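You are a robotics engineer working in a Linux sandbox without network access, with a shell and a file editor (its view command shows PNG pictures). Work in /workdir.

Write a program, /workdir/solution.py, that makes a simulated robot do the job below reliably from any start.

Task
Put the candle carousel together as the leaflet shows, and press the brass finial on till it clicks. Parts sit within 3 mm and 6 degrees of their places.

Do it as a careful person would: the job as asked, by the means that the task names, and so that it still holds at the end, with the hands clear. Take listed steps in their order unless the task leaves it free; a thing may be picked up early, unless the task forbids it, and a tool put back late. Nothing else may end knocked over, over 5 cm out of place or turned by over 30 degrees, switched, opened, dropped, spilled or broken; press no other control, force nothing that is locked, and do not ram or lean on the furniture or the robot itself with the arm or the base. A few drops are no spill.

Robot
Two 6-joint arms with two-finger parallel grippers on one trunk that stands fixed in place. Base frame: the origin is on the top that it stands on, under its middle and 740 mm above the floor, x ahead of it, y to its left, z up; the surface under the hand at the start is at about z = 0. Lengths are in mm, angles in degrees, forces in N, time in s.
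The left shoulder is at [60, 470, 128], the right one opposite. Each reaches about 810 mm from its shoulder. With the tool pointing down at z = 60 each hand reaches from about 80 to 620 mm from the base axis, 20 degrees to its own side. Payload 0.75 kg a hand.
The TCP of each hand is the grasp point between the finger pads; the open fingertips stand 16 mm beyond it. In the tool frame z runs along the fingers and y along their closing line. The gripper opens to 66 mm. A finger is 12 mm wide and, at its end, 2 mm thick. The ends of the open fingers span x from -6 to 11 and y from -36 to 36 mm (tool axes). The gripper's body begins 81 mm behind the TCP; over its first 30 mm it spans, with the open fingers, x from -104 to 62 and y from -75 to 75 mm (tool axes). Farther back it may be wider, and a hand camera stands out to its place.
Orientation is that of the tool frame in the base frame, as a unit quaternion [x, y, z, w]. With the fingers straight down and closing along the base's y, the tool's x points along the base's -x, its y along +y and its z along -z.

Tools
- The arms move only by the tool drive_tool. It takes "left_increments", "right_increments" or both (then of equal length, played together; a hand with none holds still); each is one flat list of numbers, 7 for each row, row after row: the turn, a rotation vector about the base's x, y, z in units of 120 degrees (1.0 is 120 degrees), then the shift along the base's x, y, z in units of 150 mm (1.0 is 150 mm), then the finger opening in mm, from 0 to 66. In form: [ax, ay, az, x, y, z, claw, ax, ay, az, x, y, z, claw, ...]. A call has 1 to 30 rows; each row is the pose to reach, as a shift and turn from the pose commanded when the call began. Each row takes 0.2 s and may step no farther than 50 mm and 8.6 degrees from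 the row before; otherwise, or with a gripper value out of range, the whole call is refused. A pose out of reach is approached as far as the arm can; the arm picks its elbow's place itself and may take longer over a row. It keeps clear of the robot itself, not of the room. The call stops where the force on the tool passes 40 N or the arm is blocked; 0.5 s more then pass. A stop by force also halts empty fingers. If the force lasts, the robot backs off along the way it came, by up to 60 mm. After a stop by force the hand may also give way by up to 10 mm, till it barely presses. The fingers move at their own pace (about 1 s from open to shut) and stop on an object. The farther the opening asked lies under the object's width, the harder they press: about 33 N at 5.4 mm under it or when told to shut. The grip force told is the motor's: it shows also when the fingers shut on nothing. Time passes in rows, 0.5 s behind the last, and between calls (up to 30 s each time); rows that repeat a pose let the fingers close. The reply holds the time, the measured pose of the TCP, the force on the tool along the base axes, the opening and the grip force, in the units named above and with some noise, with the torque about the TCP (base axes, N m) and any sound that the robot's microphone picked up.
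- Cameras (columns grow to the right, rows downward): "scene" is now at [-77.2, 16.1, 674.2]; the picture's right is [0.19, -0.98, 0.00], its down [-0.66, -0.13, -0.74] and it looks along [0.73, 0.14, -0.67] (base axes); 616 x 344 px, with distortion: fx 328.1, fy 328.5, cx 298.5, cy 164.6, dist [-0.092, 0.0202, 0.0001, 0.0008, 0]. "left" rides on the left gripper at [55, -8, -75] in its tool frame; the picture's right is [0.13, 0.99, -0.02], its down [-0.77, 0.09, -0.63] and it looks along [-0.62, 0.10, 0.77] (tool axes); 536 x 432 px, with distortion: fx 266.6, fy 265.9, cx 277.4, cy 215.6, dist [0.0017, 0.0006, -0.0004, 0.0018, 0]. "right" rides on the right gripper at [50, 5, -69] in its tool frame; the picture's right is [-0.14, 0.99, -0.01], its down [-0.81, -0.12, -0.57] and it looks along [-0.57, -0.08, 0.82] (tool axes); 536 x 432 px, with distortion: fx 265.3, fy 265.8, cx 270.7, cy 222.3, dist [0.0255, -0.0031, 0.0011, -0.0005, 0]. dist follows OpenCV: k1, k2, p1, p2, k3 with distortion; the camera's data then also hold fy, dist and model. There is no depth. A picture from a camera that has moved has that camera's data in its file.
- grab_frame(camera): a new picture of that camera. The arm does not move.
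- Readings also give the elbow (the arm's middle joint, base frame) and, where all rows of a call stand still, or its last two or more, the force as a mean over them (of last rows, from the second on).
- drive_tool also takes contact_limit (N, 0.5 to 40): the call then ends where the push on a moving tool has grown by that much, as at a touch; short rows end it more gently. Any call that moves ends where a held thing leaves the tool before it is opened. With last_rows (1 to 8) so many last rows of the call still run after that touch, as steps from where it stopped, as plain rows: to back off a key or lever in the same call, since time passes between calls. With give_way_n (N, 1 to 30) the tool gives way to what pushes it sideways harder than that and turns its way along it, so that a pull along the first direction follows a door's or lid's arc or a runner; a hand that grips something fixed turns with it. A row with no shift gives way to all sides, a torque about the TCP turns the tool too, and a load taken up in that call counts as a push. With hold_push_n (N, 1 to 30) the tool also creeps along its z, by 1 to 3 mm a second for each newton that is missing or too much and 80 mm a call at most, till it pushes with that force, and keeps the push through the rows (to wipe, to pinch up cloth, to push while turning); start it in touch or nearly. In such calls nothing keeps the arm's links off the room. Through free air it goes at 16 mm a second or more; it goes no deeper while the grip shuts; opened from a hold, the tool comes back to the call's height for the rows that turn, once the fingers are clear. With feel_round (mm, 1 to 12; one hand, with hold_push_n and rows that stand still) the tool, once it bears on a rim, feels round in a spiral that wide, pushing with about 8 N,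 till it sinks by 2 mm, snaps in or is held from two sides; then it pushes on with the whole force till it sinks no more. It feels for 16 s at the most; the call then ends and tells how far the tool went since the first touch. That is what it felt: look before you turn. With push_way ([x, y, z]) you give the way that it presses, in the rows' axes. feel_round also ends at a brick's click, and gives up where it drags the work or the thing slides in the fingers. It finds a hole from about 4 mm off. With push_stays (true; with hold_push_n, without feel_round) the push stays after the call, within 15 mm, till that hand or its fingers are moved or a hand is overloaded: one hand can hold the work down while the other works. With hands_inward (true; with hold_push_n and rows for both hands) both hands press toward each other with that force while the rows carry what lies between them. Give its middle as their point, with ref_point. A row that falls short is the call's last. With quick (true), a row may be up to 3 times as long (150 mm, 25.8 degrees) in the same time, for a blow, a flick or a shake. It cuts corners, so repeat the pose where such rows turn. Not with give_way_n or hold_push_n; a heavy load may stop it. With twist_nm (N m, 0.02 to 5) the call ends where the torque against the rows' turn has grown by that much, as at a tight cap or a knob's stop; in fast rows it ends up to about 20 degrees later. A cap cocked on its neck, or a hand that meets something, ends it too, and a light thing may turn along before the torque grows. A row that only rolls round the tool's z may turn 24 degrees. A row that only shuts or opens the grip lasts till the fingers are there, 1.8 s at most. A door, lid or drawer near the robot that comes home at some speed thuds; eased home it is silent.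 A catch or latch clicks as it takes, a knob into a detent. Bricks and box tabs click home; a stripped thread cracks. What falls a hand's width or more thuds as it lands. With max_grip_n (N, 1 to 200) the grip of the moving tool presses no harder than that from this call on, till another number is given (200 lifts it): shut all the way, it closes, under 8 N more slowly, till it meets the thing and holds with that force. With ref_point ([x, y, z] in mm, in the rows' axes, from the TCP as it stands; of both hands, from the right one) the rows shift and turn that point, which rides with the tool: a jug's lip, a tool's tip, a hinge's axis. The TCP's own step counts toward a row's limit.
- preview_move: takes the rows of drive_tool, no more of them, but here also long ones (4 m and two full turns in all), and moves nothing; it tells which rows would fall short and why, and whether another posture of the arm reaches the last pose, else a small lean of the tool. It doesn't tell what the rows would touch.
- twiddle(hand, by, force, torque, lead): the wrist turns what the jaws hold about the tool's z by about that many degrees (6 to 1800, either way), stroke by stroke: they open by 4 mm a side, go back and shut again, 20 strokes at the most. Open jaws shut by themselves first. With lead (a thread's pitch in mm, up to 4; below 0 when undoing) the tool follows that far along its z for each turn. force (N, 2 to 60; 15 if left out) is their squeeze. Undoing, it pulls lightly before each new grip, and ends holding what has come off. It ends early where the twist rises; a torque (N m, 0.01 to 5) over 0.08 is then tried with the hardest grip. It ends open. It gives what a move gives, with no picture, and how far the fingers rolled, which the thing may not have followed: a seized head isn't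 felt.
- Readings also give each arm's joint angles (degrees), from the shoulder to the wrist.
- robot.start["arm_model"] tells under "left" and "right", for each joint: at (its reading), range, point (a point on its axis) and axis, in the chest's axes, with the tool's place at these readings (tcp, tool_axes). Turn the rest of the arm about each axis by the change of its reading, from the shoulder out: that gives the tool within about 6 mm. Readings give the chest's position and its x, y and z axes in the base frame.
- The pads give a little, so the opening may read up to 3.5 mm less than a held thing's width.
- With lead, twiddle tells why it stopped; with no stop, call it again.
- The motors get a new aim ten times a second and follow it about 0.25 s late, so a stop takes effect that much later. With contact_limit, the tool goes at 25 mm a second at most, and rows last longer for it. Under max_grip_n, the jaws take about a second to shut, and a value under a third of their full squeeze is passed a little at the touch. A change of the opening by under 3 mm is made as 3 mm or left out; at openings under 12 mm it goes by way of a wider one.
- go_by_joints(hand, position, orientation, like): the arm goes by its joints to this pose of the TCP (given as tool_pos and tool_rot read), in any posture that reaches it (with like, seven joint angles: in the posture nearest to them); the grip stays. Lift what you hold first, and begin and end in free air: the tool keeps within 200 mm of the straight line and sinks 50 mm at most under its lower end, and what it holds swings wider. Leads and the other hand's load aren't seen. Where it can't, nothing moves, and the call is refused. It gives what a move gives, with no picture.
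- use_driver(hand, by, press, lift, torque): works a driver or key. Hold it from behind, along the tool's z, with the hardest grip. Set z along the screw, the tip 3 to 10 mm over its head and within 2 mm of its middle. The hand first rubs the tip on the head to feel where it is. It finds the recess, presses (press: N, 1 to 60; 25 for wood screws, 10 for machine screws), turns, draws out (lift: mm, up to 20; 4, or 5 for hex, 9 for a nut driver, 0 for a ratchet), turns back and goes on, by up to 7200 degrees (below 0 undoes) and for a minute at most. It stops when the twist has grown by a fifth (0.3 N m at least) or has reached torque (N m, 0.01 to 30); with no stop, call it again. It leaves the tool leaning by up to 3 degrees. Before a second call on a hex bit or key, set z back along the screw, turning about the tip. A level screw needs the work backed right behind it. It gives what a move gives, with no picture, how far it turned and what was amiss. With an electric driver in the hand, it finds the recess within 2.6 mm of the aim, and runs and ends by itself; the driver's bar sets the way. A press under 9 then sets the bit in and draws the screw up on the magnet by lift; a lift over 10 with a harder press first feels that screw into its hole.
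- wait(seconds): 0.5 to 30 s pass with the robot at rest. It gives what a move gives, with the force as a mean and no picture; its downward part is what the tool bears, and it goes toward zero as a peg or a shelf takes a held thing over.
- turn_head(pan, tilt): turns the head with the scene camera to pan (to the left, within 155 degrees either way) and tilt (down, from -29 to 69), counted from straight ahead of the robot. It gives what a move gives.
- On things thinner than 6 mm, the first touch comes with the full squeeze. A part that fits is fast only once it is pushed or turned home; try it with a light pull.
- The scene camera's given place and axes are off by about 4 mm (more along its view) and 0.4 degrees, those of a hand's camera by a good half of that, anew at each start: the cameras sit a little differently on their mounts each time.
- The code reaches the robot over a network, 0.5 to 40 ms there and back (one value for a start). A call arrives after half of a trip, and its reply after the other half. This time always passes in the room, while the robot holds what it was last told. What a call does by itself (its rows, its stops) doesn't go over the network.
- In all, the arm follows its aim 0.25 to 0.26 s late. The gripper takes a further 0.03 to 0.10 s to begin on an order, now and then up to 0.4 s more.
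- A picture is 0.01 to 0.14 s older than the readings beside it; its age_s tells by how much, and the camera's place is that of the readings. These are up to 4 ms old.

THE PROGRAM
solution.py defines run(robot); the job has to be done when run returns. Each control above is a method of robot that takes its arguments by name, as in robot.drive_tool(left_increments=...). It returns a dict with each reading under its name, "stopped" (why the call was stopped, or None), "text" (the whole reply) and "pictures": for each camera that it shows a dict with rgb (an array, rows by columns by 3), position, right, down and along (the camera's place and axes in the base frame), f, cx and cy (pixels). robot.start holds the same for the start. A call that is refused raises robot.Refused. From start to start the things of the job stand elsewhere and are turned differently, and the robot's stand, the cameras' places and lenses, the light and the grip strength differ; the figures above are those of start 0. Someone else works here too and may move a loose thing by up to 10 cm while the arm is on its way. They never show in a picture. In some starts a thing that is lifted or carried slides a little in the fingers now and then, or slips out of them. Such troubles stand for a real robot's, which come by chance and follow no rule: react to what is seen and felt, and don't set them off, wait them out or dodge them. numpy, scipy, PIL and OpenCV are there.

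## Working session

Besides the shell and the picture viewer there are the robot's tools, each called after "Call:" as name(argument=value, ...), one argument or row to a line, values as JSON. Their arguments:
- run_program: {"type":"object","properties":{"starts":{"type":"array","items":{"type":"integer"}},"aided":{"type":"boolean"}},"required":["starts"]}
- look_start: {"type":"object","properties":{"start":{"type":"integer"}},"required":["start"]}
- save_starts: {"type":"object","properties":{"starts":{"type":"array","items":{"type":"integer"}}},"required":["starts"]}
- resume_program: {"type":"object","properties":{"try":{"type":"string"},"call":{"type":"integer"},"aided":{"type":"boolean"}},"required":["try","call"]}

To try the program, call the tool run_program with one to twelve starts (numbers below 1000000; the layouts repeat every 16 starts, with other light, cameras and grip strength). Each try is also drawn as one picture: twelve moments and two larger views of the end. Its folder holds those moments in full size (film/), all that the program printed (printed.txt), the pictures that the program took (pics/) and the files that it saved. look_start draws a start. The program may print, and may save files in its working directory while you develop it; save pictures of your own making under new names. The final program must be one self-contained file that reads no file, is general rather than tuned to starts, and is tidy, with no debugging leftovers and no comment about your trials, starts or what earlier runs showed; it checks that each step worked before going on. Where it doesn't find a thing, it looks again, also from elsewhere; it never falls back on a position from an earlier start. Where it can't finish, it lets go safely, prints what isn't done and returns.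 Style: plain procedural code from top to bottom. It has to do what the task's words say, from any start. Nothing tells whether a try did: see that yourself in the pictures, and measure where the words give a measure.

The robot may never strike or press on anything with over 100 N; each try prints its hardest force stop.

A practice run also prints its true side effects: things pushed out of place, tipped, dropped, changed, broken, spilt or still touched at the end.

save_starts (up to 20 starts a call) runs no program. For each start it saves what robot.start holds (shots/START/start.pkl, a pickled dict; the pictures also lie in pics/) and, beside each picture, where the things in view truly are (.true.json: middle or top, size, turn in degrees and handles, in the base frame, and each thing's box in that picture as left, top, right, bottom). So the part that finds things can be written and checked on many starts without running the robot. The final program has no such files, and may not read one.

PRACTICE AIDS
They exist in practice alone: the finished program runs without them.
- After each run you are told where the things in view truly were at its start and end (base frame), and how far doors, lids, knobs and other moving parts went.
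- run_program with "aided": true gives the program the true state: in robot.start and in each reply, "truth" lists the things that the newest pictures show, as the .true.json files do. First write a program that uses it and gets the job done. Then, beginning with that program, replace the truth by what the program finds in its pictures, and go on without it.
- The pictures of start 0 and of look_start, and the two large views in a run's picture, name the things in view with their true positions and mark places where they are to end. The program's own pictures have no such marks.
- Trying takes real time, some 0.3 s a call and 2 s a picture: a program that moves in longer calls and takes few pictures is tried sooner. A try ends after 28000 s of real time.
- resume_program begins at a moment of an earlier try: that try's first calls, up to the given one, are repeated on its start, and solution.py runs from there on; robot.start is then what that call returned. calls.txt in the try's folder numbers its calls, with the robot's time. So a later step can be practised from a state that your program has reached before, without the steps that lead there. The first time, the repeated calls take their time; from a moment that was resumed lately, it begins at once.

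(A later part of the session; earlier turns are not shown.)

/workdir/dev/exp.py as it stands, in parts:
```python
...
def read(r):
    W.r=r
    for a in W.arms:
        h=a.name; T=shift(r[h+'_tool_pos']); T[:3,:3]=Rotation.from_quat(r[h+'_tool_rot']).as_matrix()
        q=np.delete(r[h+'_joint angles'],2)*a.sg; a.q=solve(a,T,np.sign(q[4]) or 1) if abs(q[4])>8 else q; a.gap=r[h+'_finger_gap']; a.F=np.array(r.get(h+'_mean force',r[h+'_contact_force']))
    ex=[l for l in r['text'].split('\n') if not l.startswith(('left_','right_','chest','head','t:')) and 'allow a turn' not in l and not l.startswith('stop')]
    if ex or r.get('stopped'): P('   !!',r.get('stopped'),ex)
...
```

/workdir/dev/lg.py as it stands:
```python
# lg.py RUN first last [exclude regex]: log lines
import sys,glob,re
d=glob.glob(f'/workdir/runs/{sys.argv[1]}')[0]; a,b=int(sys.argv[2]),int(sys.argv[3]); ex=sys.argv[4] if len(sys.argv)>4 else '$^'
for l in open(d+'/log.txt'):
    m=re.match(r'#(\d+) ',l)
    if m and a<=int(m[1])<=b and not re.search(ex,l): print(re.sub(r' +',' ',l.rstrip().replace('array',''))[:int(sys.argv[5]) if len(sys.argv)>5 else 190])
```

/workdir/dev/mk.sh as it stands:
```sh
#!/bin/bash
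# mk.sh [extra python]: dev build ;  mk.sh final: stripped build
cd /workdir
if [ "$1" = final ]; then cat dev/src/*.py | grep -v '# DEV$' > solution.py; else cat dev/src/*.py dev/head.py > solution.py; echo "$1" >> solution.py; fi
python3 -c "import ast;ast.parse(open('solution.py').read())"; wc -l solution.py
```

Call:
run_program(
  starts=[221,244,209,210,211,213,214,216],
)

```text
start 221: the program ran to its end; ended at 1841 s after 1253 calls; force stops 0; side effects: none; picture: runs/038_start221/film.png
truly, at the start (base frame, mm): carousel base middle [467.0, -42.0, 16.0], turned 99.0 degrees; turned pillar middle [434.0, -395.0, 64.0], turned 89.0 degrees; little candle middle [496.0, -396.0, 36.0], turned 89.0 degrees; turned pillar middle [435.0, -338.0, 64.0], turned 89.0 degrees; little candle middle [496.0, -339.0, 36.0], turned 89.0 degrees; turned pillar middle [435.0, -282.0, 64.0], turned 89.0 degrees; little candle middle [497.0, -282.0, 36.0], turned 89.0 degrees; turned pillar middle [456.0, -212.0, 63.0], turned 127.0 degrees; spindle turntable middle [614.0, -376.0, 74.0], turned 89.0 degrees; top cross middle [616.0, -253.0, 16.0], turned 89.0 degrees; little fir tree middle [650.0, 412.0, 28.0], turned 77.0 degrees; toadstool middle [601.0, 455.0, 20.0], turned -70.0 degrees; vane hub middle [510.0, 448.0, 2.0], turned 25.0 degrees; carousel vane middle [456.0, 159.0, 22.0], turned -15.0 degrees; carousel vane middle [453.0, 218.0, 22.0], turned -177.0 degrees; carousel vane middle [450.0, 277.0, 22.0], turned -177.0 degrees
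truly, at the end (base frame, mm): carousel base middle [443.0, 0.0, 16.0], turned -167.0 degrees; turned pillar middle [476.0, 54.0, 67.0], turned -130.0 degrees; little candle middle [425.0, 80.0, 53.0], turned -156.0 degrees; turned pillar middle [496.0, -33.0, 67.0], turned 137.0 degrees; little candle middle [363.0, -18.0, 53.0], turned 89.0 degrees; turned pillar middle [389.0, 34.0, 67.0], turned -91.0 degrees; little candle middle [460.0, -79.0, 53.0], turned -162.0 degrees; turned pillar middle [409.0, -53.0, 67.0], turned -115.0 degrees; little candle middle [522.0, 19.0, 53.0], turned -46.0 degrees; spindle turntable middle [443.0, 0.0, 91.0], turned 135.0 degrees; top cross middle [443.0, 1.0, 121.0], turned 103.0 degrees; little fir tree middle [421.0, 21.0, 54.0], turned 15.0 degrees; toadstool middle [464.0, -20.0, 46.0], turned 37.0 degrees; vane hub middle [443.0, 0.0, 145.0], turned -174.0 degrees; carousel vane middle [469.0, 57.0, 153.0], turned 66.0 degrees; carousel vane middle [381.0, -6.0, 153.0], turned -174.0 degrees
Looking again, as the pillar is not where it was.
Looking again, as the vane is not where it was.
The carousel is complete, with the finial pressed home.

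start 244: the program ran to its end; ended at 1760 s after 1153 calls; force stops 0; side effects: none; picture: runs/038_start244/film.png
truly, at the start (base frame, mm): carousel base middle [469.0, -103.0, 21.0], turned 76.0 degrees; turned pillar middle [360.0, -460.0, 72.0], turned 87.0 degrees; little candle middle [425.0, -464.0, 42.0], turned 87.0 degrees; turned pillar middle [363.0, -400.0, 72.0], turned 87.0 degrees; little candle middle [428.0, -404.0, 42.0], turned 87.0 degrees; turned pillar middle [366.0, -340.0, 72.0], turned 87.0 degrees; little candle middle [431.0, -344.0, 42.0], turned 87.0 degrees; turned pillar middle [370.0, -280.0, 72.0], turned 87.0 degrees; little candle middle [435.0, -284.0, 42.0], turned 87.0 degrees; spindle turntable middle [551.0, -448.0, 83.0], turned 87.0 degrees; top cross middle [558.0, -318.0, 21.0], turned 87.0 degrees; little fir tree middle [437.0, 377.0, 34.0], turned -142.0 degrees; toadstool middle [375.0, 377.0, 25.0], turned -137.0 degrees; vane hub middle [528.0, 365.0, 7.0], turned -75.0 degrees; carousel vane middle [496.0, 64.0, 27.0], turned 12.0 degrees; carousel vane middle [445.0, 150.0, 27.0], turned 177.0 degrees
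truly, at the end (base frame, mm): carousel base middle [424.0, -77.0, 21.0], turned 45.0 degrees; turned pillar middle [358.0, -77.0, 75.0], turned -9.0 degrees; little candle middle [363.0, -16.0, 60.0], turned -162.0 degrees; turned pillar middle [490.0, -77.0, 75.0], turned -57.0 degrees; little candle middle [485.0, -17.0, 60.0], turned 146.0 degrees; turned pillar middle [424.0, -11.0, 75.0], turned 180.0 degrees; little candle middle [485.0, -138.0, 60.0], turned 68.0 degrees; turned pillar middle [424.0, -144.0, 75.0], turned -47.0 degrees; little candle middle [363.0, -138.0, 60.0], turned 120.0 degrees; spindle turntable middle [424.0, -78.0, 101.0], turned 0.0 degrees; top cross middle [424.0, -78.0, 132.0], turned -135.0 degrees; little fir tree middle [455.0, -78.0, 62.0], turned -26.0 degrees; toadstool middle [393.0, -78.0, 53.0], turned -64.0 degrees; vane hub middle [424.0, -78.0, 158.0], turned -120.0 degrees; carousel vane middle [391.0, -20.0, 166.0], turned 120.0 degrees; carousel vane middle [457.0, -135.0, 166.0], turned -60.0 degrees
The carousel is complete, with the finial pressed home.

start 209: the program ran to its end; ended at 1895 s after 1241 calls; force stops 0; side effects: none; picture: runs/038_start209/film.png
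truly, at the start (base frame, mm): carousel base middle [453.0, 30.0, 15.0], turned 81.0 degrees; turned pillar middle [344.0, -333.0, 69.0], turned 83.0 degrees; little candle middle [411.0, -341.0, 38.0], turned 83.0 degrees; turned pillar middle [351.0, -270.0, 69.0], turned 83.0 degrees; little candle middle [419.0, -279.0, 38.0], turned 83.0 degrees; turned pillar middle [359.0, -208.0, 69.0], turned 83.0 degrees; little candle middle [426.0, -216.0, 38.0], turned 83.0 degrees; turned pillar middle [367.0, -146.0, 69.0], turned 140.0 degrees; little candle middle [410.0, -165.0, 38.0], turned -119.0 degrees; spindle turntable middle [543.0, -334.0, 80.0], turned 83.0 degrees; top cross middle [560.0, -199.0, 15.0], turned 83.0 degrees; little fir tree middle [646.0, 407.0, 37.0], turned -32.0 degrees; toadstool middle [525.0, 482.0, 20.0], turned -12.0 degrees; vane hub middle [416.0, 503.0, 1.0], turned 15.0 degrees; carousel vane middle [460.0, 183.0, 22.0], turned -177.0 degrees; carousel vane middle [471.0, 268.0, 22.0], turned -178.0 degrees
truly, at the end (base frame, mm): carousel base middle [420.0, 17.0, 15.0], turned -24.0 degrees; turned pillar middle [485.0, 41.0, 72.0], turned -117.0 degrees; little candle middle [501.0, -21.0, 56.0], turned 51.0 degrees; turned pillar middle [355.0, -8.0, 72.0], turned -115.0 degrees; little candle middle [383.0, -65.0, 57.0], turned -51.0 degrees; turned pillar middle [395.0, 82.0, 72.0], turned -147.0 degrees; little candle middle [338.0, 54.0, 56.0], turned -114.0 degrees; turned pillar middle [444.0, -49.0, 72.0], turned -3.0 degrees; little candle middle [456.0, 99.0, 56.0], turned 129.0 degrees; spindle turntable middle [419.0, 17.0, 99.0], turned 120.0 degrees; top cross middle [421.0, 16.0, 131.0], turned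 65.0 degrees; little fir tree middle [436.0, -11.0, 58.0], turned 129.0 degrees; toadstool middle [403.0, 45.0, 49.0], turned 117.0 degrees; vane hub middle [419.0, 17.0, 158.0], turned 106.0 degrees; carousel vane middle [352.0, 33.0, 167.0], turned 166.0 degrees; carousel vane middle [486.0, 0.0, 167.0], turned -14.0 degrees
Looking again, as the cross slipped out of the fingers.
Looking again, as the vane is not where it was.
Looking again, as the vane is not where it was put.
The carousel is complete, with the finial pressed home.

start 210: the program ran to its end; ended at 1931 s after 1268 calls; force stops 0; side effects: none; picture: runs/038_start210/film.png
truly, at the start (base frame, mm): carousel base middle [466.0, -62.0, 11.0], turned 91.0 degrees; turned pillar middle [423.0, -436.0, 61.0], turned 87.0 degrees; little candle middle [485.0, -440.0, 32.0], turned 87.0 degrees; turned pillar middle [426.0, -379.0, 61.0], turned 87.0 degrees; little candle middle [488.0, -382.0, 32.0], turned 87.0 degrees; turned pillar middle [429.0, -321.0, 61.0], turned 87.0 degrees; little candle middle [491.0, -325.0, 32.0], turned 87.0 degrees; turned pillar middle [432.0, -264.0, 61.0], turned 87.0 degrees; little candle middle [494.0, -267.0, 32.0], turned 87.0 degrees; spindle turntable middle [606.0, -425.0, 71.0], turned 87.0 degrees; top cross middle [612.0, -301.0, 11.0], turned 87.0 degrees; little fir tree middle [441.0, 321.0, 31.0], turned 137.0 degrees; toadstool middle [392.0, 372.0, 15.0], turned 65.0 degrees; vane hub middle [659.0, 416.0, -2.0], turned -111.0 degrees; carousel vane middle [494.0, 115.0, 17.0], turned -179.0 degrees; carousel vane middle [492.0, 175.0, 17.0], turned -179.0 degrees
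truly, at the end (base frame, mm): carousel base middle [452.0, -34.0, 11.0], turned 149.0 degrees; turned pillar middle [390.0, -49.0, 63.0], turned 76.0 degrees; little candle middle [494.0, 37.0, 49.0], turned 162.0 degrees; turned pillar middle [514.0, -19.0, 63.0], turned -174.0 degrees; little candle middle [409.0, -104.0, 49.0], turned 60.0 degrees; turned pillar middle [467.0, -95.0, 63.0], turned 69.0 degrees; little candle middle [381.0, 9.0, 49.0], turned -42.0 degrees; turned pillar middle [436.0, 28.0, 63.0], turned -123.0 degrees; little candle middle [523.0, -76.0, 49.0], turned -146.0 degrees; spindle turntable middle [452.0, -34.0, 88.0], turned -81.0 degrees; top cross middle [451.0, -34.0, 118.0], turned 59.0 degrees; little fir tree middle [447.0, -4.0, 50.0], turned 12.0 degrees; toadstool middle [456.0, -63.0, 42.0], turned 21.0 degrees; vane hub middle [452.0, -34.0, 142.0], turned -119.0 degrees; carousel vane middle [515.0, -32.0, 151.0], turned 1.0 degrees; carousel vane middle [389.0, -35.0, 151.0], turned -179.0 degrees
Looking again, as the vane is not where it was.
Looking again, as the vane is not where it was put.
Looking again, as the vane is not where it was put.
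The carousel is complete, with the finial pressed home.

start 211: the program ran to its end; ended at 1774 s after 1162 calls; force stops 0; side effects: none; picture: runs/038_start211/film.png
truly, at the start (base frame, mm): carousel base middle [442.0, -65.0, 15.0], turned 75.0 degrees; turned pillar middle [324.0, -430.0, 67.0], turned 83.0 degrees; little candle middle [390.0, -437.0, 37.0], turned 83.0 degrees; turned pillar middle [331.0, -369.0, 67.0], turned 83.0 degrees; little candle middle [397.0, -376.0, 37.0], turned 83.0 degrees; turned pillar middle [338.0, -308.0, 67.0], turned 83.0 degrees; little candle middle [404.0, -315.0, 37.0], turned 83.0 degrees; turned pillar middle [345.0, -247.0, 67.0], turned -177.0 degrees; little candle middle [391.0, -255.0, 37.0], turned 119.0 degrees; spindle turntable middle [520.0, -430.0, 78.0], turned 83.0 degrees; top cross middle [535.0, -297.0, 15.0], turned 83.0 degrees; little fir tree middle [580.0, 291.0, 36.0], turned -41.0 degrees; toadstool middle [417.0, 312.0, 28.0], turned -68.0 degrees; vane hub middle [512.0, 401.0, 0.0], turned -139.0 degrees; carousel vane middle [426.0, 112.0, 22.0], turned -32.0 degrees; carousel vane middle [439.0, 174.0, 21.0], turned 169.0 degrees
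truly, at the end (base frame, mm): carousel base middle [420.0, -55.0, 15.0], turned 40.0 degrees; turned pillar middle [426.0, 13.0, 70.0], turned -145.0 degrees; little candle middle [488.0, 2.0, 55.0], turned 19.0 degrees; turned pillar middle [488.0, -61.0, 70.0], turned -70.0 degrees; little candle middle [477.0, -122.0, 55.0], turned -41.0 degrees; turned pillar middle [352.0, -50.0, 70.0], turned 138.0 degrees; little candle middle [363.0, 12.0, 55.0], turned 53.0 degrees; turned pillar middle [414.0, -123.0, 70.0], turned 46.0 degrees; little candle middle [354.0, -110.0, 55.0], turned 136.0 degrees; spindle turntable middle [420.0, -55.0, 96.0], turned -176.0 degrees; top cross middle [421.0, -55.0, 128.0], turned -140.0 degrees; little fir tree middle [452.0, -53.0, 57.0], turned -77.0 degrees; toadstool middle [389.0, -58.0, 48.0], turned 163.0 degrees; vane hub middle [420.0, -55.0, 155.0], turned -3.0 degrees; carousel vane middle [389.0, 5.0, 163.0], turned 117.0 degrees; carousel vane middle [451.0, -115.0, 164.0], turned -63.0 degrees
The carousel is complete, with the finial pressed home.

start 213: the program ran to its end; ended at 1657 s after 1076 calls; force stops 0; side effects: none; picture: runs/038_start213/film.png
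truly, at the start (base frame, mm): carousel base middle [416.0, -99.0, 18.0], turned 84.0 degrees; turned pillar middle [326.0, -457.0, 70.0], turned 86.0 degrees; little candle middle [392.0, -462.0, 40.0], turned 86.0 degrees; turned pillar middle [331.0, -397.0, 70.0], turned 86.0 degrees; little candle middle [396.0, -401.0, 40.0], turned 86.0 degrees; turned pillar middle [335.0, -336.0, 70.0], turned 86.0 degrees; little candle middle [400.0, -341.0, 40.0], turned 86.0 degrees; turned pillar middle [339.0, -276.0, 70.0], turned 48.0 degrees; little candle middle [385.0, -274.0, 40.0], turned -90.0 degrees; spindle turntable middle [519.0, -449.0, 81.0], turned 86.0 degrees; top cross middle [529.0, -318.0, 18.0], turned 86.0 degrees; little fir tree middle [471.0, 231.0, 39.0], turned -5.0 degrees; toadstool middle [447.0, 354.0, 23.0], turned -176.0 degrees; vane hub middle [574.0, 353.0, 4.0], turned -64.0 degrees; carousel vane middle [419.0, 66.0, 25.0], turned 173.0 degrees; carousel vane middle [426.0, 128.0, 25.0], turned 174.0 degrees
truly, at the end (base frame, mm): carousel base middle [416.0, -99.0, 18.0], turned 84.0 degrees; turned pillar middle [364.0, -142.0, 73.0], turned -18.0 degrees; little candle middle [426.0, -12.0, 58.0], turned -98.0 degrees; turned pillar middle [468.0, -57.0, 73.0], turned 126.0 degrees; little candle middle [503.0, -107.0, 58.0], turned -19.0 degrees; turned pillar middle [374.0, -47.0, 73.0], turned 174.0 degrees; little candle middle [330.0, -90.0, 58.0], turned -56.0 degrees; turned pillar middle [458.0, -151.0, 73.0], turned -94.0 degrees; little candle middle [407.0, -186.0, 58.0], turned -61.0 degrees; spindle turntable middle [416.0, -99.0, 99.0], turned 33.0 degrees; top cross middle [416.0, -99.0, 130.0], turned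 174.0 degrees; little fir tree middle [442.0, -82.0, 59.0], turned 27.0 degrees; toadstool middle [390.0, -117.0, 51.0], turned 51.0 degrees; vane hub middle [416.0, -99.0, 156.0], turned 57.0 degrees; carousel vane middle [446.0, -159.0, 165.0], turned -63.0 degrees; carousel vane middle [483.0, -103.0, 165.0], turned -3.0 degrees
Looking again, as the arms cannot move the base.
The carousel is complete, with the finial pressed home.

start 214: the program ran to its end; ended at 1745 s after 1144 calls; force stops 0; side effects: none; picture: runs/038_start214/film.png
truly, at the start (base frame, mm): carousel base middle [466.0, -40.0, 15.0], turned 91.0 degrees; turned pillar middle [414.0, -400.0, 67.0], turned 94.0 degrees; little candle middle [478.0, -396.0, 37.0], turned 94.0 degrees; turned pillar middle [410.0, -341.0, 67.0], turned 94.0 degrees; little candle middle [474.0, -336.0, 37.0], turned 94.0 degrees; turned pillar middle [406.0, -281.0, 67.0], turned 94.0 degrees; little candle middle [470.0, -276.0, 37.0], turned 94.0 degrees; turned pillar middle [401.0, -221.0, 67.0], turned -70.0 degrees; little candle middle [466.0, -217.0, 37.0], turned -145.0 degrees; spindle turntable middle [601.0, -366.0, 77.0], turned 94.0 degrees; top cross middle [592.0, -236.0, 15.0], turned 94.0 degrees; little fir tree middle [614.0, 459.0, 28.0], turned 147.0 degrees; toadstool middle [440.0, 428.0, 20.0], turned -71.0 degrees; vane hub middle [532.0, 427.0, 1.0], turned -162.0 degrees; carousel vane middle [463.0, 142.0, 22.0], turned -7.0 degrees; carousel vane middle [424.0, 216.0, 22.0], turned -176.0 degrees
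truly, at the end (base frame, mm): carousel base middle [426.0, -8.0, 15.0], turned -27.0 degrees; turned pillar middle [363.0, -29.0, 70.0], turned -92.0 degrees; little candle middle [502.0, -46.0, 55.0], turned -54.0 degrees; turned pillar middle [488.0, 13.0, 70.0], turned -134.0 degrees; little candle middle [387.0, -84.0, 55.0], turned 117.0 degrees; turned pillar middle [405.0, 55.0, 70.0], turned -83.0 degrees; little candle middle [349.0, 31.0, 55.0], turned 27.0 degrees; turned pillar middle [447.0, -71.0, 70.0], turned 145.0 degrees; little candle middle [465.0, 68.0, 55.0], turned 89.0 degrees; spindle turntable middle [426.0, -8.0, 95.0], turned 101.0 degrees; top cross middle [426.0, -7.0, 126.0], turned 153.0 degrees; little fir tree middle [432.0, -38.0, 56.0], turned 4.0 degrees; toadstool middle [420.0, 22.0, 48.0], turned -66.0 degrees; vane hub middle [426.0, -8.0, 152.0], turned -177.0 degrees; carousel vane middle [390.0, 48.0, 160.0], turned 123.0 degrees; carousel vane middle [396.0, -66.0, 160.0], turned -117.0 degrees
Looking again, as the hub is not where it was.
Looking again, as the left arm has no free way.
The carousel is complete, with the finial pressed home.

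start 216: the program ran to its end; ended at 1843 s after 1179 calls; force stops 0; side effects: none; picture: runs/038_start216/film.png
truly, at the start (base frame, mm): carousel base middle [463.0, -82.0, 13.0], turned 76.0 degrees; turned pillar middle [328.0, -432.0, 61.0], turned 83.0 degrees; little candle middle [388.0, -439.0, 33.0], turned 83.0 degrees; turned pillar middle [335.0, -377.0, 61.0], turned 83.0 degrees; little candle middle [395.0, -384.0, 33.0], turned 83.0 degrees; turned pillar middle [341.0, -321.0, 61.0], turned 83.0 degrees; little candle middle [401.0, -328.0, 33.0], turned 83.0 degrees; turned pillar middle [348.0, -266.0, 61.0], turned 83.0 degrees; little candle middle [408.0, -273.0, 33.0], turned 83.0 degrees; spindle turntable middle [506.0, -433.0, 70.0], turned 83.0 degrees; top cross middle [520.0, -312.0, 13.0], turned 83.0 degrees; little fir tree middle [488.0, 394.0, 25.0], turned 163.0 degrees; toadstool middle [409.0, 385.0, 17.0], turned -129.0 degrees; vane hub middle [620.0, 381.0, 0.0], turned -40.0 degrees; carousel vane middle [445.0, 123.0, 19.0], turned 177.0 degrees; carousel vane middle [449.0, 181.0, 19.0], turned 177.0 degrees
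truly, at the end (base frame, mm): carousel base middle [410.0, -30.0, 13.0], turned -32.0 degrees; turned pillar middle [470.0, -17.0, 64.0], turned 139.0 degrees; little candle middle [478.0, -73.0, 50.0], turned -49.0 degrees; turned pillar middle [424.0, -90.0, 64.0], turned -133.0 degrees; little candle middle [453.0, 38.0, 50.0], turned -45.0 degrees; turned pillar middle [396.0, 30.0, 64.0], turned 103.0 degrees; little candle middle [342.0, 12.0, 50.0], turned -95.0 degrees; turned pillar middle [349.0, -44.0, 64.0], turned -113.0 degrees; little candle middle [367.0, -98.0, 50.0], turned 103.0 degrees; spindle turntable middle [410.0, -30.0, 87.0], turned -76.0 degrees; top cross middle [410.0, -30.0, 116.0], turned 58.0 degrees; little fir tree middle [417.0, -58.0, 51.0], turned 71.0 degrees; toadstool middle [403.0, -3.0, 43.0], turned 68.0 degrees; vane hub middle [410.0, -30.0, 140.0], turned 179.0 degrees; carousel vane middle [471.0, -32.0, 148.0], turned -1.0 degrees; carousel vane middle [442.0, 22.0, 148.0], turned 59.0 degrees
Looking again, as the vane is not where it was put.
The carousel is complete, with the finial pressed home.
```

```bash
cd /workdir; for d in runs/038_start*; do echo -n "$(basename $d) "; grep -h " END " $d/log.txt | sed 's/np.float64//g; s/[()]//g' | python3 -c "
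import sys,re
l=sys.stdin.read(); t=re.findall(r\"'(\w+)', (-?[\d.]+), (-?[\d.]+)\",l); print(len(t),'max h',max((abs(float(h)),n) for n,h,s in t),'max skew',max((abs(float(s)),n) for n,h,s in t))"; grep -c "snap" $d/log.txt; done | paste - -; grep -n "TROUBLE" runs/038_start{209,213,214}/log.txt; cat dev/sn.py | head -20
```

```text
038_start209 20 max h (0.6, 'vane') max skew (0.3, 'vane')	1
038_start210 20 max h (0.9, 'candle') max skew (0.6, 'vane')	1
038_start211 20 max h (0.8, 'candle') max skew (0.2, 'vane')	1
038_start213 20 max h (0.6, 'vane') max skew (1.2, 'vane')	1
038_start214 20 max h (0.8, 'candle') max skew (0.2, 'vane')	1
038_start216 20 max h (0.6, 'candle') max skew (0.9, 'vane')	1
038_start221 20 max h (0.5, 'vane') max skew (0.3, 'vane')	1
038_start244 20 max h (0.6, 'vane') max skew (0.4, 'vane')	1
runs/038_start209/log.txt:1081:#643 TROUBLE the cross slipped out of the fingers
runs/038_start209/log.txt:2090:#1088 TROUBLE the vane is not where it was
runs/038_start209/log.txt:2178:#1120 TROUBLE the vane is not where it was put
runs/038_start213/log.txt:936:#552 TROUBLE the arms cannot move the base
runs/038_start214/log.txt:1128:#687 TROUBLE the hub is not where it was
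runs/038_start214/log.txt:2031:#1041 TROUBLE the left arm has no free way
# sn.py RUN:call,call RUN:call ... : snapshots -> tmp/a.png
import pickle,cv2,numpy as np,sys,glob
T=[]
for a in sys.argv[1:]:
    run,calls=a.split(':'); calls=[int(c) for c in calls.split(',')]; f=open(glob.glob(f'/workdir/runs/*{run}')[-1]+'/snaps.pkl','rb'); S=[]
    while True:
        try: S.append(pickle.load(f))
        except EOFError: break
    for c in calls:
        s=min((s for s in S if s[1]!='survey'),key=lambda s:abs(s[0]-c)); im=cv2.imdecode(np.frombuffer(s[3],np.uint8),1); T+=np.split(im,im.shape[1]//320,1)
n=min(4,len(T)); T+=[T[0]*0]*(-len(T)%n); cv2.imwrite('/workdir/tmp/a.png',np.vstack([np.hstack(T[i:i+n]) for i in range(0,len(T),n)]))
```

View /workdir/runs/038_start209/film.png

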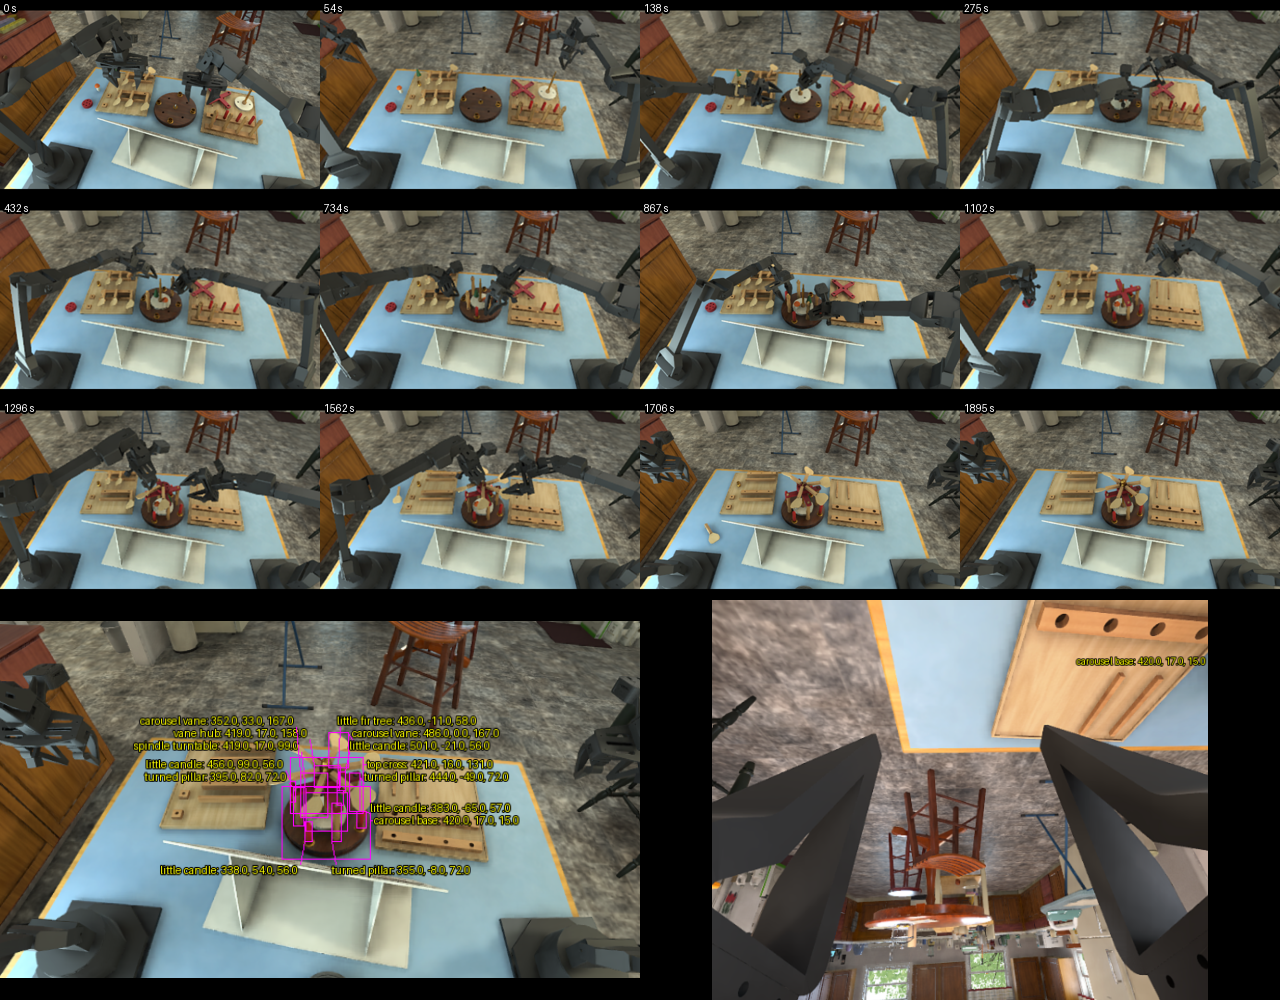

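```bash
cd /workdir; for d in runs/038_start*; do echo "$(basename $d) $(grep -h '=== step' $d/log.txt | tail -1 | cut -c1-70) $(stat -c %y $d/film.png | cut -c1-19) $(stat -c %y $d/solution.py | cut -c1-19)"; done; python3 dev/lg.py 038_start209 632 660 'track|still|twin|spin|settle|swing' 170
```

```text
038_start209 #1226 === step 55 t 1860.50 real 3221 cpu 528 size 104.56 seated 20 un 1970-01-01 00:00:00 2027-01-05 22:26:30
038_start210 #1253 === step 54 t 1895.60 real 3249 cpu 516 size 95.66 seated 20 unk 1970-01-01 00:00:00 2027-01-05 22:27:18
038_start211 #1147 === step 51 t 1737.30 real 3036 cpu 479 size 102.00 seated 20 un 1970-01-01 00:00:00 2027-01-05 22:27:17
038_start213 #1060 === step 47 t 1621.70 real 2914 cpu 482 size 100.49 seated 20 un 1970-01-01 00:00:00 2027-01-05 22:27:21
038_start214 #1130 === step 52 t 1713.10 real 2998 cpu 479 size 99.66 seated 20 unk 1970-01-01 00:00:00 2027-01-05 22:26:34
038_start216 #1165 === step 55 t 1810.70 real 3095 cpu 499 size 92.94 seated 20 unk 1970-01-01 00:00:00 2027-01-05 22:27:22
038_start221 #1239 === step 54 t 1808.20 real 3292 cpu 517 size 94.47 seated 20 unk 1970-01-01 00:00:00 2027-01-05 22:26:32
038_start244 #1138 === step 50 t 1727.10 real 2950 cpu 468 size 99.84 seated 20 unk 1970-01-01 00:00:00 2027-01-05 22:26:30
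#633 glide right [ -1. 1. -34.] err [ 0.82 -0.61 -0.54] F [1.4, 0.1, 2.6]
#635 glide right [-1. 1. -7.] err [-0.34 1.34 -0.3 ] F [0.8, 0.6, 2.0]
#636 line_up 1 [ 0.74 -0.11 -0.33]
#637 gap 21.80 23.09
#638 glide right [ 0. 0. 22.] err [-0.63 0.25 -0.38] F [-0.7, -0.1, -3.6]
#639 glide right [ 0. 0. 14.] err [-0.47 0.07 -0.43] F [-0.8, 0.2, -4.5]
#639 === step 26 t 979.00 real 1747 cpu 320 size 104.97 seated 11 unknown []
#640 PLACE cross base [428. 20. 126.] 0.22 [ 61. 32. 62. -17. 68. 45.] 18.73 32.00
#643 text ['stopped in row 9 (right hand): the held thing left the tool; the commanded pose is now the measured one']
#643 TROUBLE the cross slipped out of the fingers
#643 === step 27 t 986.90 real 1760 cpu 324 size 104.97 seated 11 unknown ['cross']
#656 find cross [ 527. -193. 9.] 1.00 0.80 802 1.14
#656 PICK cross right [ 526. -194. 10.] 2.38 [ 29. 22. 103. 6. 31. -12.] tilt 24.00 [-44.62 0. 8.08] 49.10 13.02 32.00
#660 glide right [ -1. -0. -35.] err [ 0.26 -1.24 0.09] F [0.8, 1.4, 2.8]
```

```bash
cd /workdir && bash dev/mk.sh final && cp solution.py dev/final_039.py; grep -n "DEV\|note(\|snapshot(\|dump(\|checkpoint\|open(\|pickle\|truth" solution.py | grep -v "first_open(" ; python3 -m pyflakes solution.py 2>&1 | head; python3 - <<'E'
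import ast,re,builtins
s=open('solution.py').read(); t=ast.parse(s)
defs=[n.name for n in t.body if isinstance(n,(ast.FunctionDef,ast.ClassDef))]+[x.id for n in t.body if isinstance(n,ast.Assign) for g in n.targets for x in ast.walk(g) if isinstance(x,ast.Name)]
print('unused',[d for d in defs if len(re.findall(rf'\b{d}\b',s))<2]); print('longest line',max(map(len,s.split('\n'))))
g={}; exec(compile(s,'s','exec'),g)
import dis,types
def names(c):
    for i in dis.get_instructions(c):
        if i.opname=='LOAD_GLOBAL': yield i.argval
    for k in c.co_consts:
        if isinstance(k,types.CodeType): yield from names(k)
print('undefined',{n for n in names(compile(s,'s','exec')) if n not in g and not hasattr(builtins,n)})
E
head -22 solution.py; diff dev/final_034.py solution.py | grep '^>' | grep '#\|"""' | cut -c1-150
```

```text
2306 solution.py
python3.13: No module named pyflakes
unused []
longest line 135
undefined set()
"""Puts the candle carousel together in the leaflet's order and presses the finial home."""
import re
from contextlib import suppress
from itertools import islice, product
from types import SimpleNamespace as Record

import cv2
import numpy as np
from scipy.spatial import ConvexHull, cKDTree
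from scipy.spatial.transform import Rotation

# ---------------------------------------------------------------- poses

X, Y, Z = np.eye(3)
DEG = np.pi / 180
norm, inverse = np.linalg.norm, np.linalg.inv


def unit(v):
    v = np.asarray(v, float)
    return v / (norm(v, axis=-1, keepdims=True) + 1e-12)

> GREEN, ORANGE, RED, WAX, WALNUT, WHITE, BRASS, WOOD, GREY = range(9)  # the most telling colour first
>     r = np.minimum(x * x + y * y, 2.7)  # the lens formula holds only out to the picture's corners
>     """How well each pixel matches a colour. The tolerance is widened after a search has failed, as the light may be odd."""
>     """The most promising of the poses for a kind of thing, each improved by trial and error, the best first."""
>     If one stays missing, the places that came nearest are kept as hunches, those not yet inspected first."""
>     """Pictures from the head and from so many places of the empty hands, which show the spots as much as each is wanted.
>     """A tray that was slid along one of its sides still fits half its edges, so a better place for it is searched for."""
>     """Looks the carousel over. While something is missing and the hands are free: its likely places, then the whole table."""
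```

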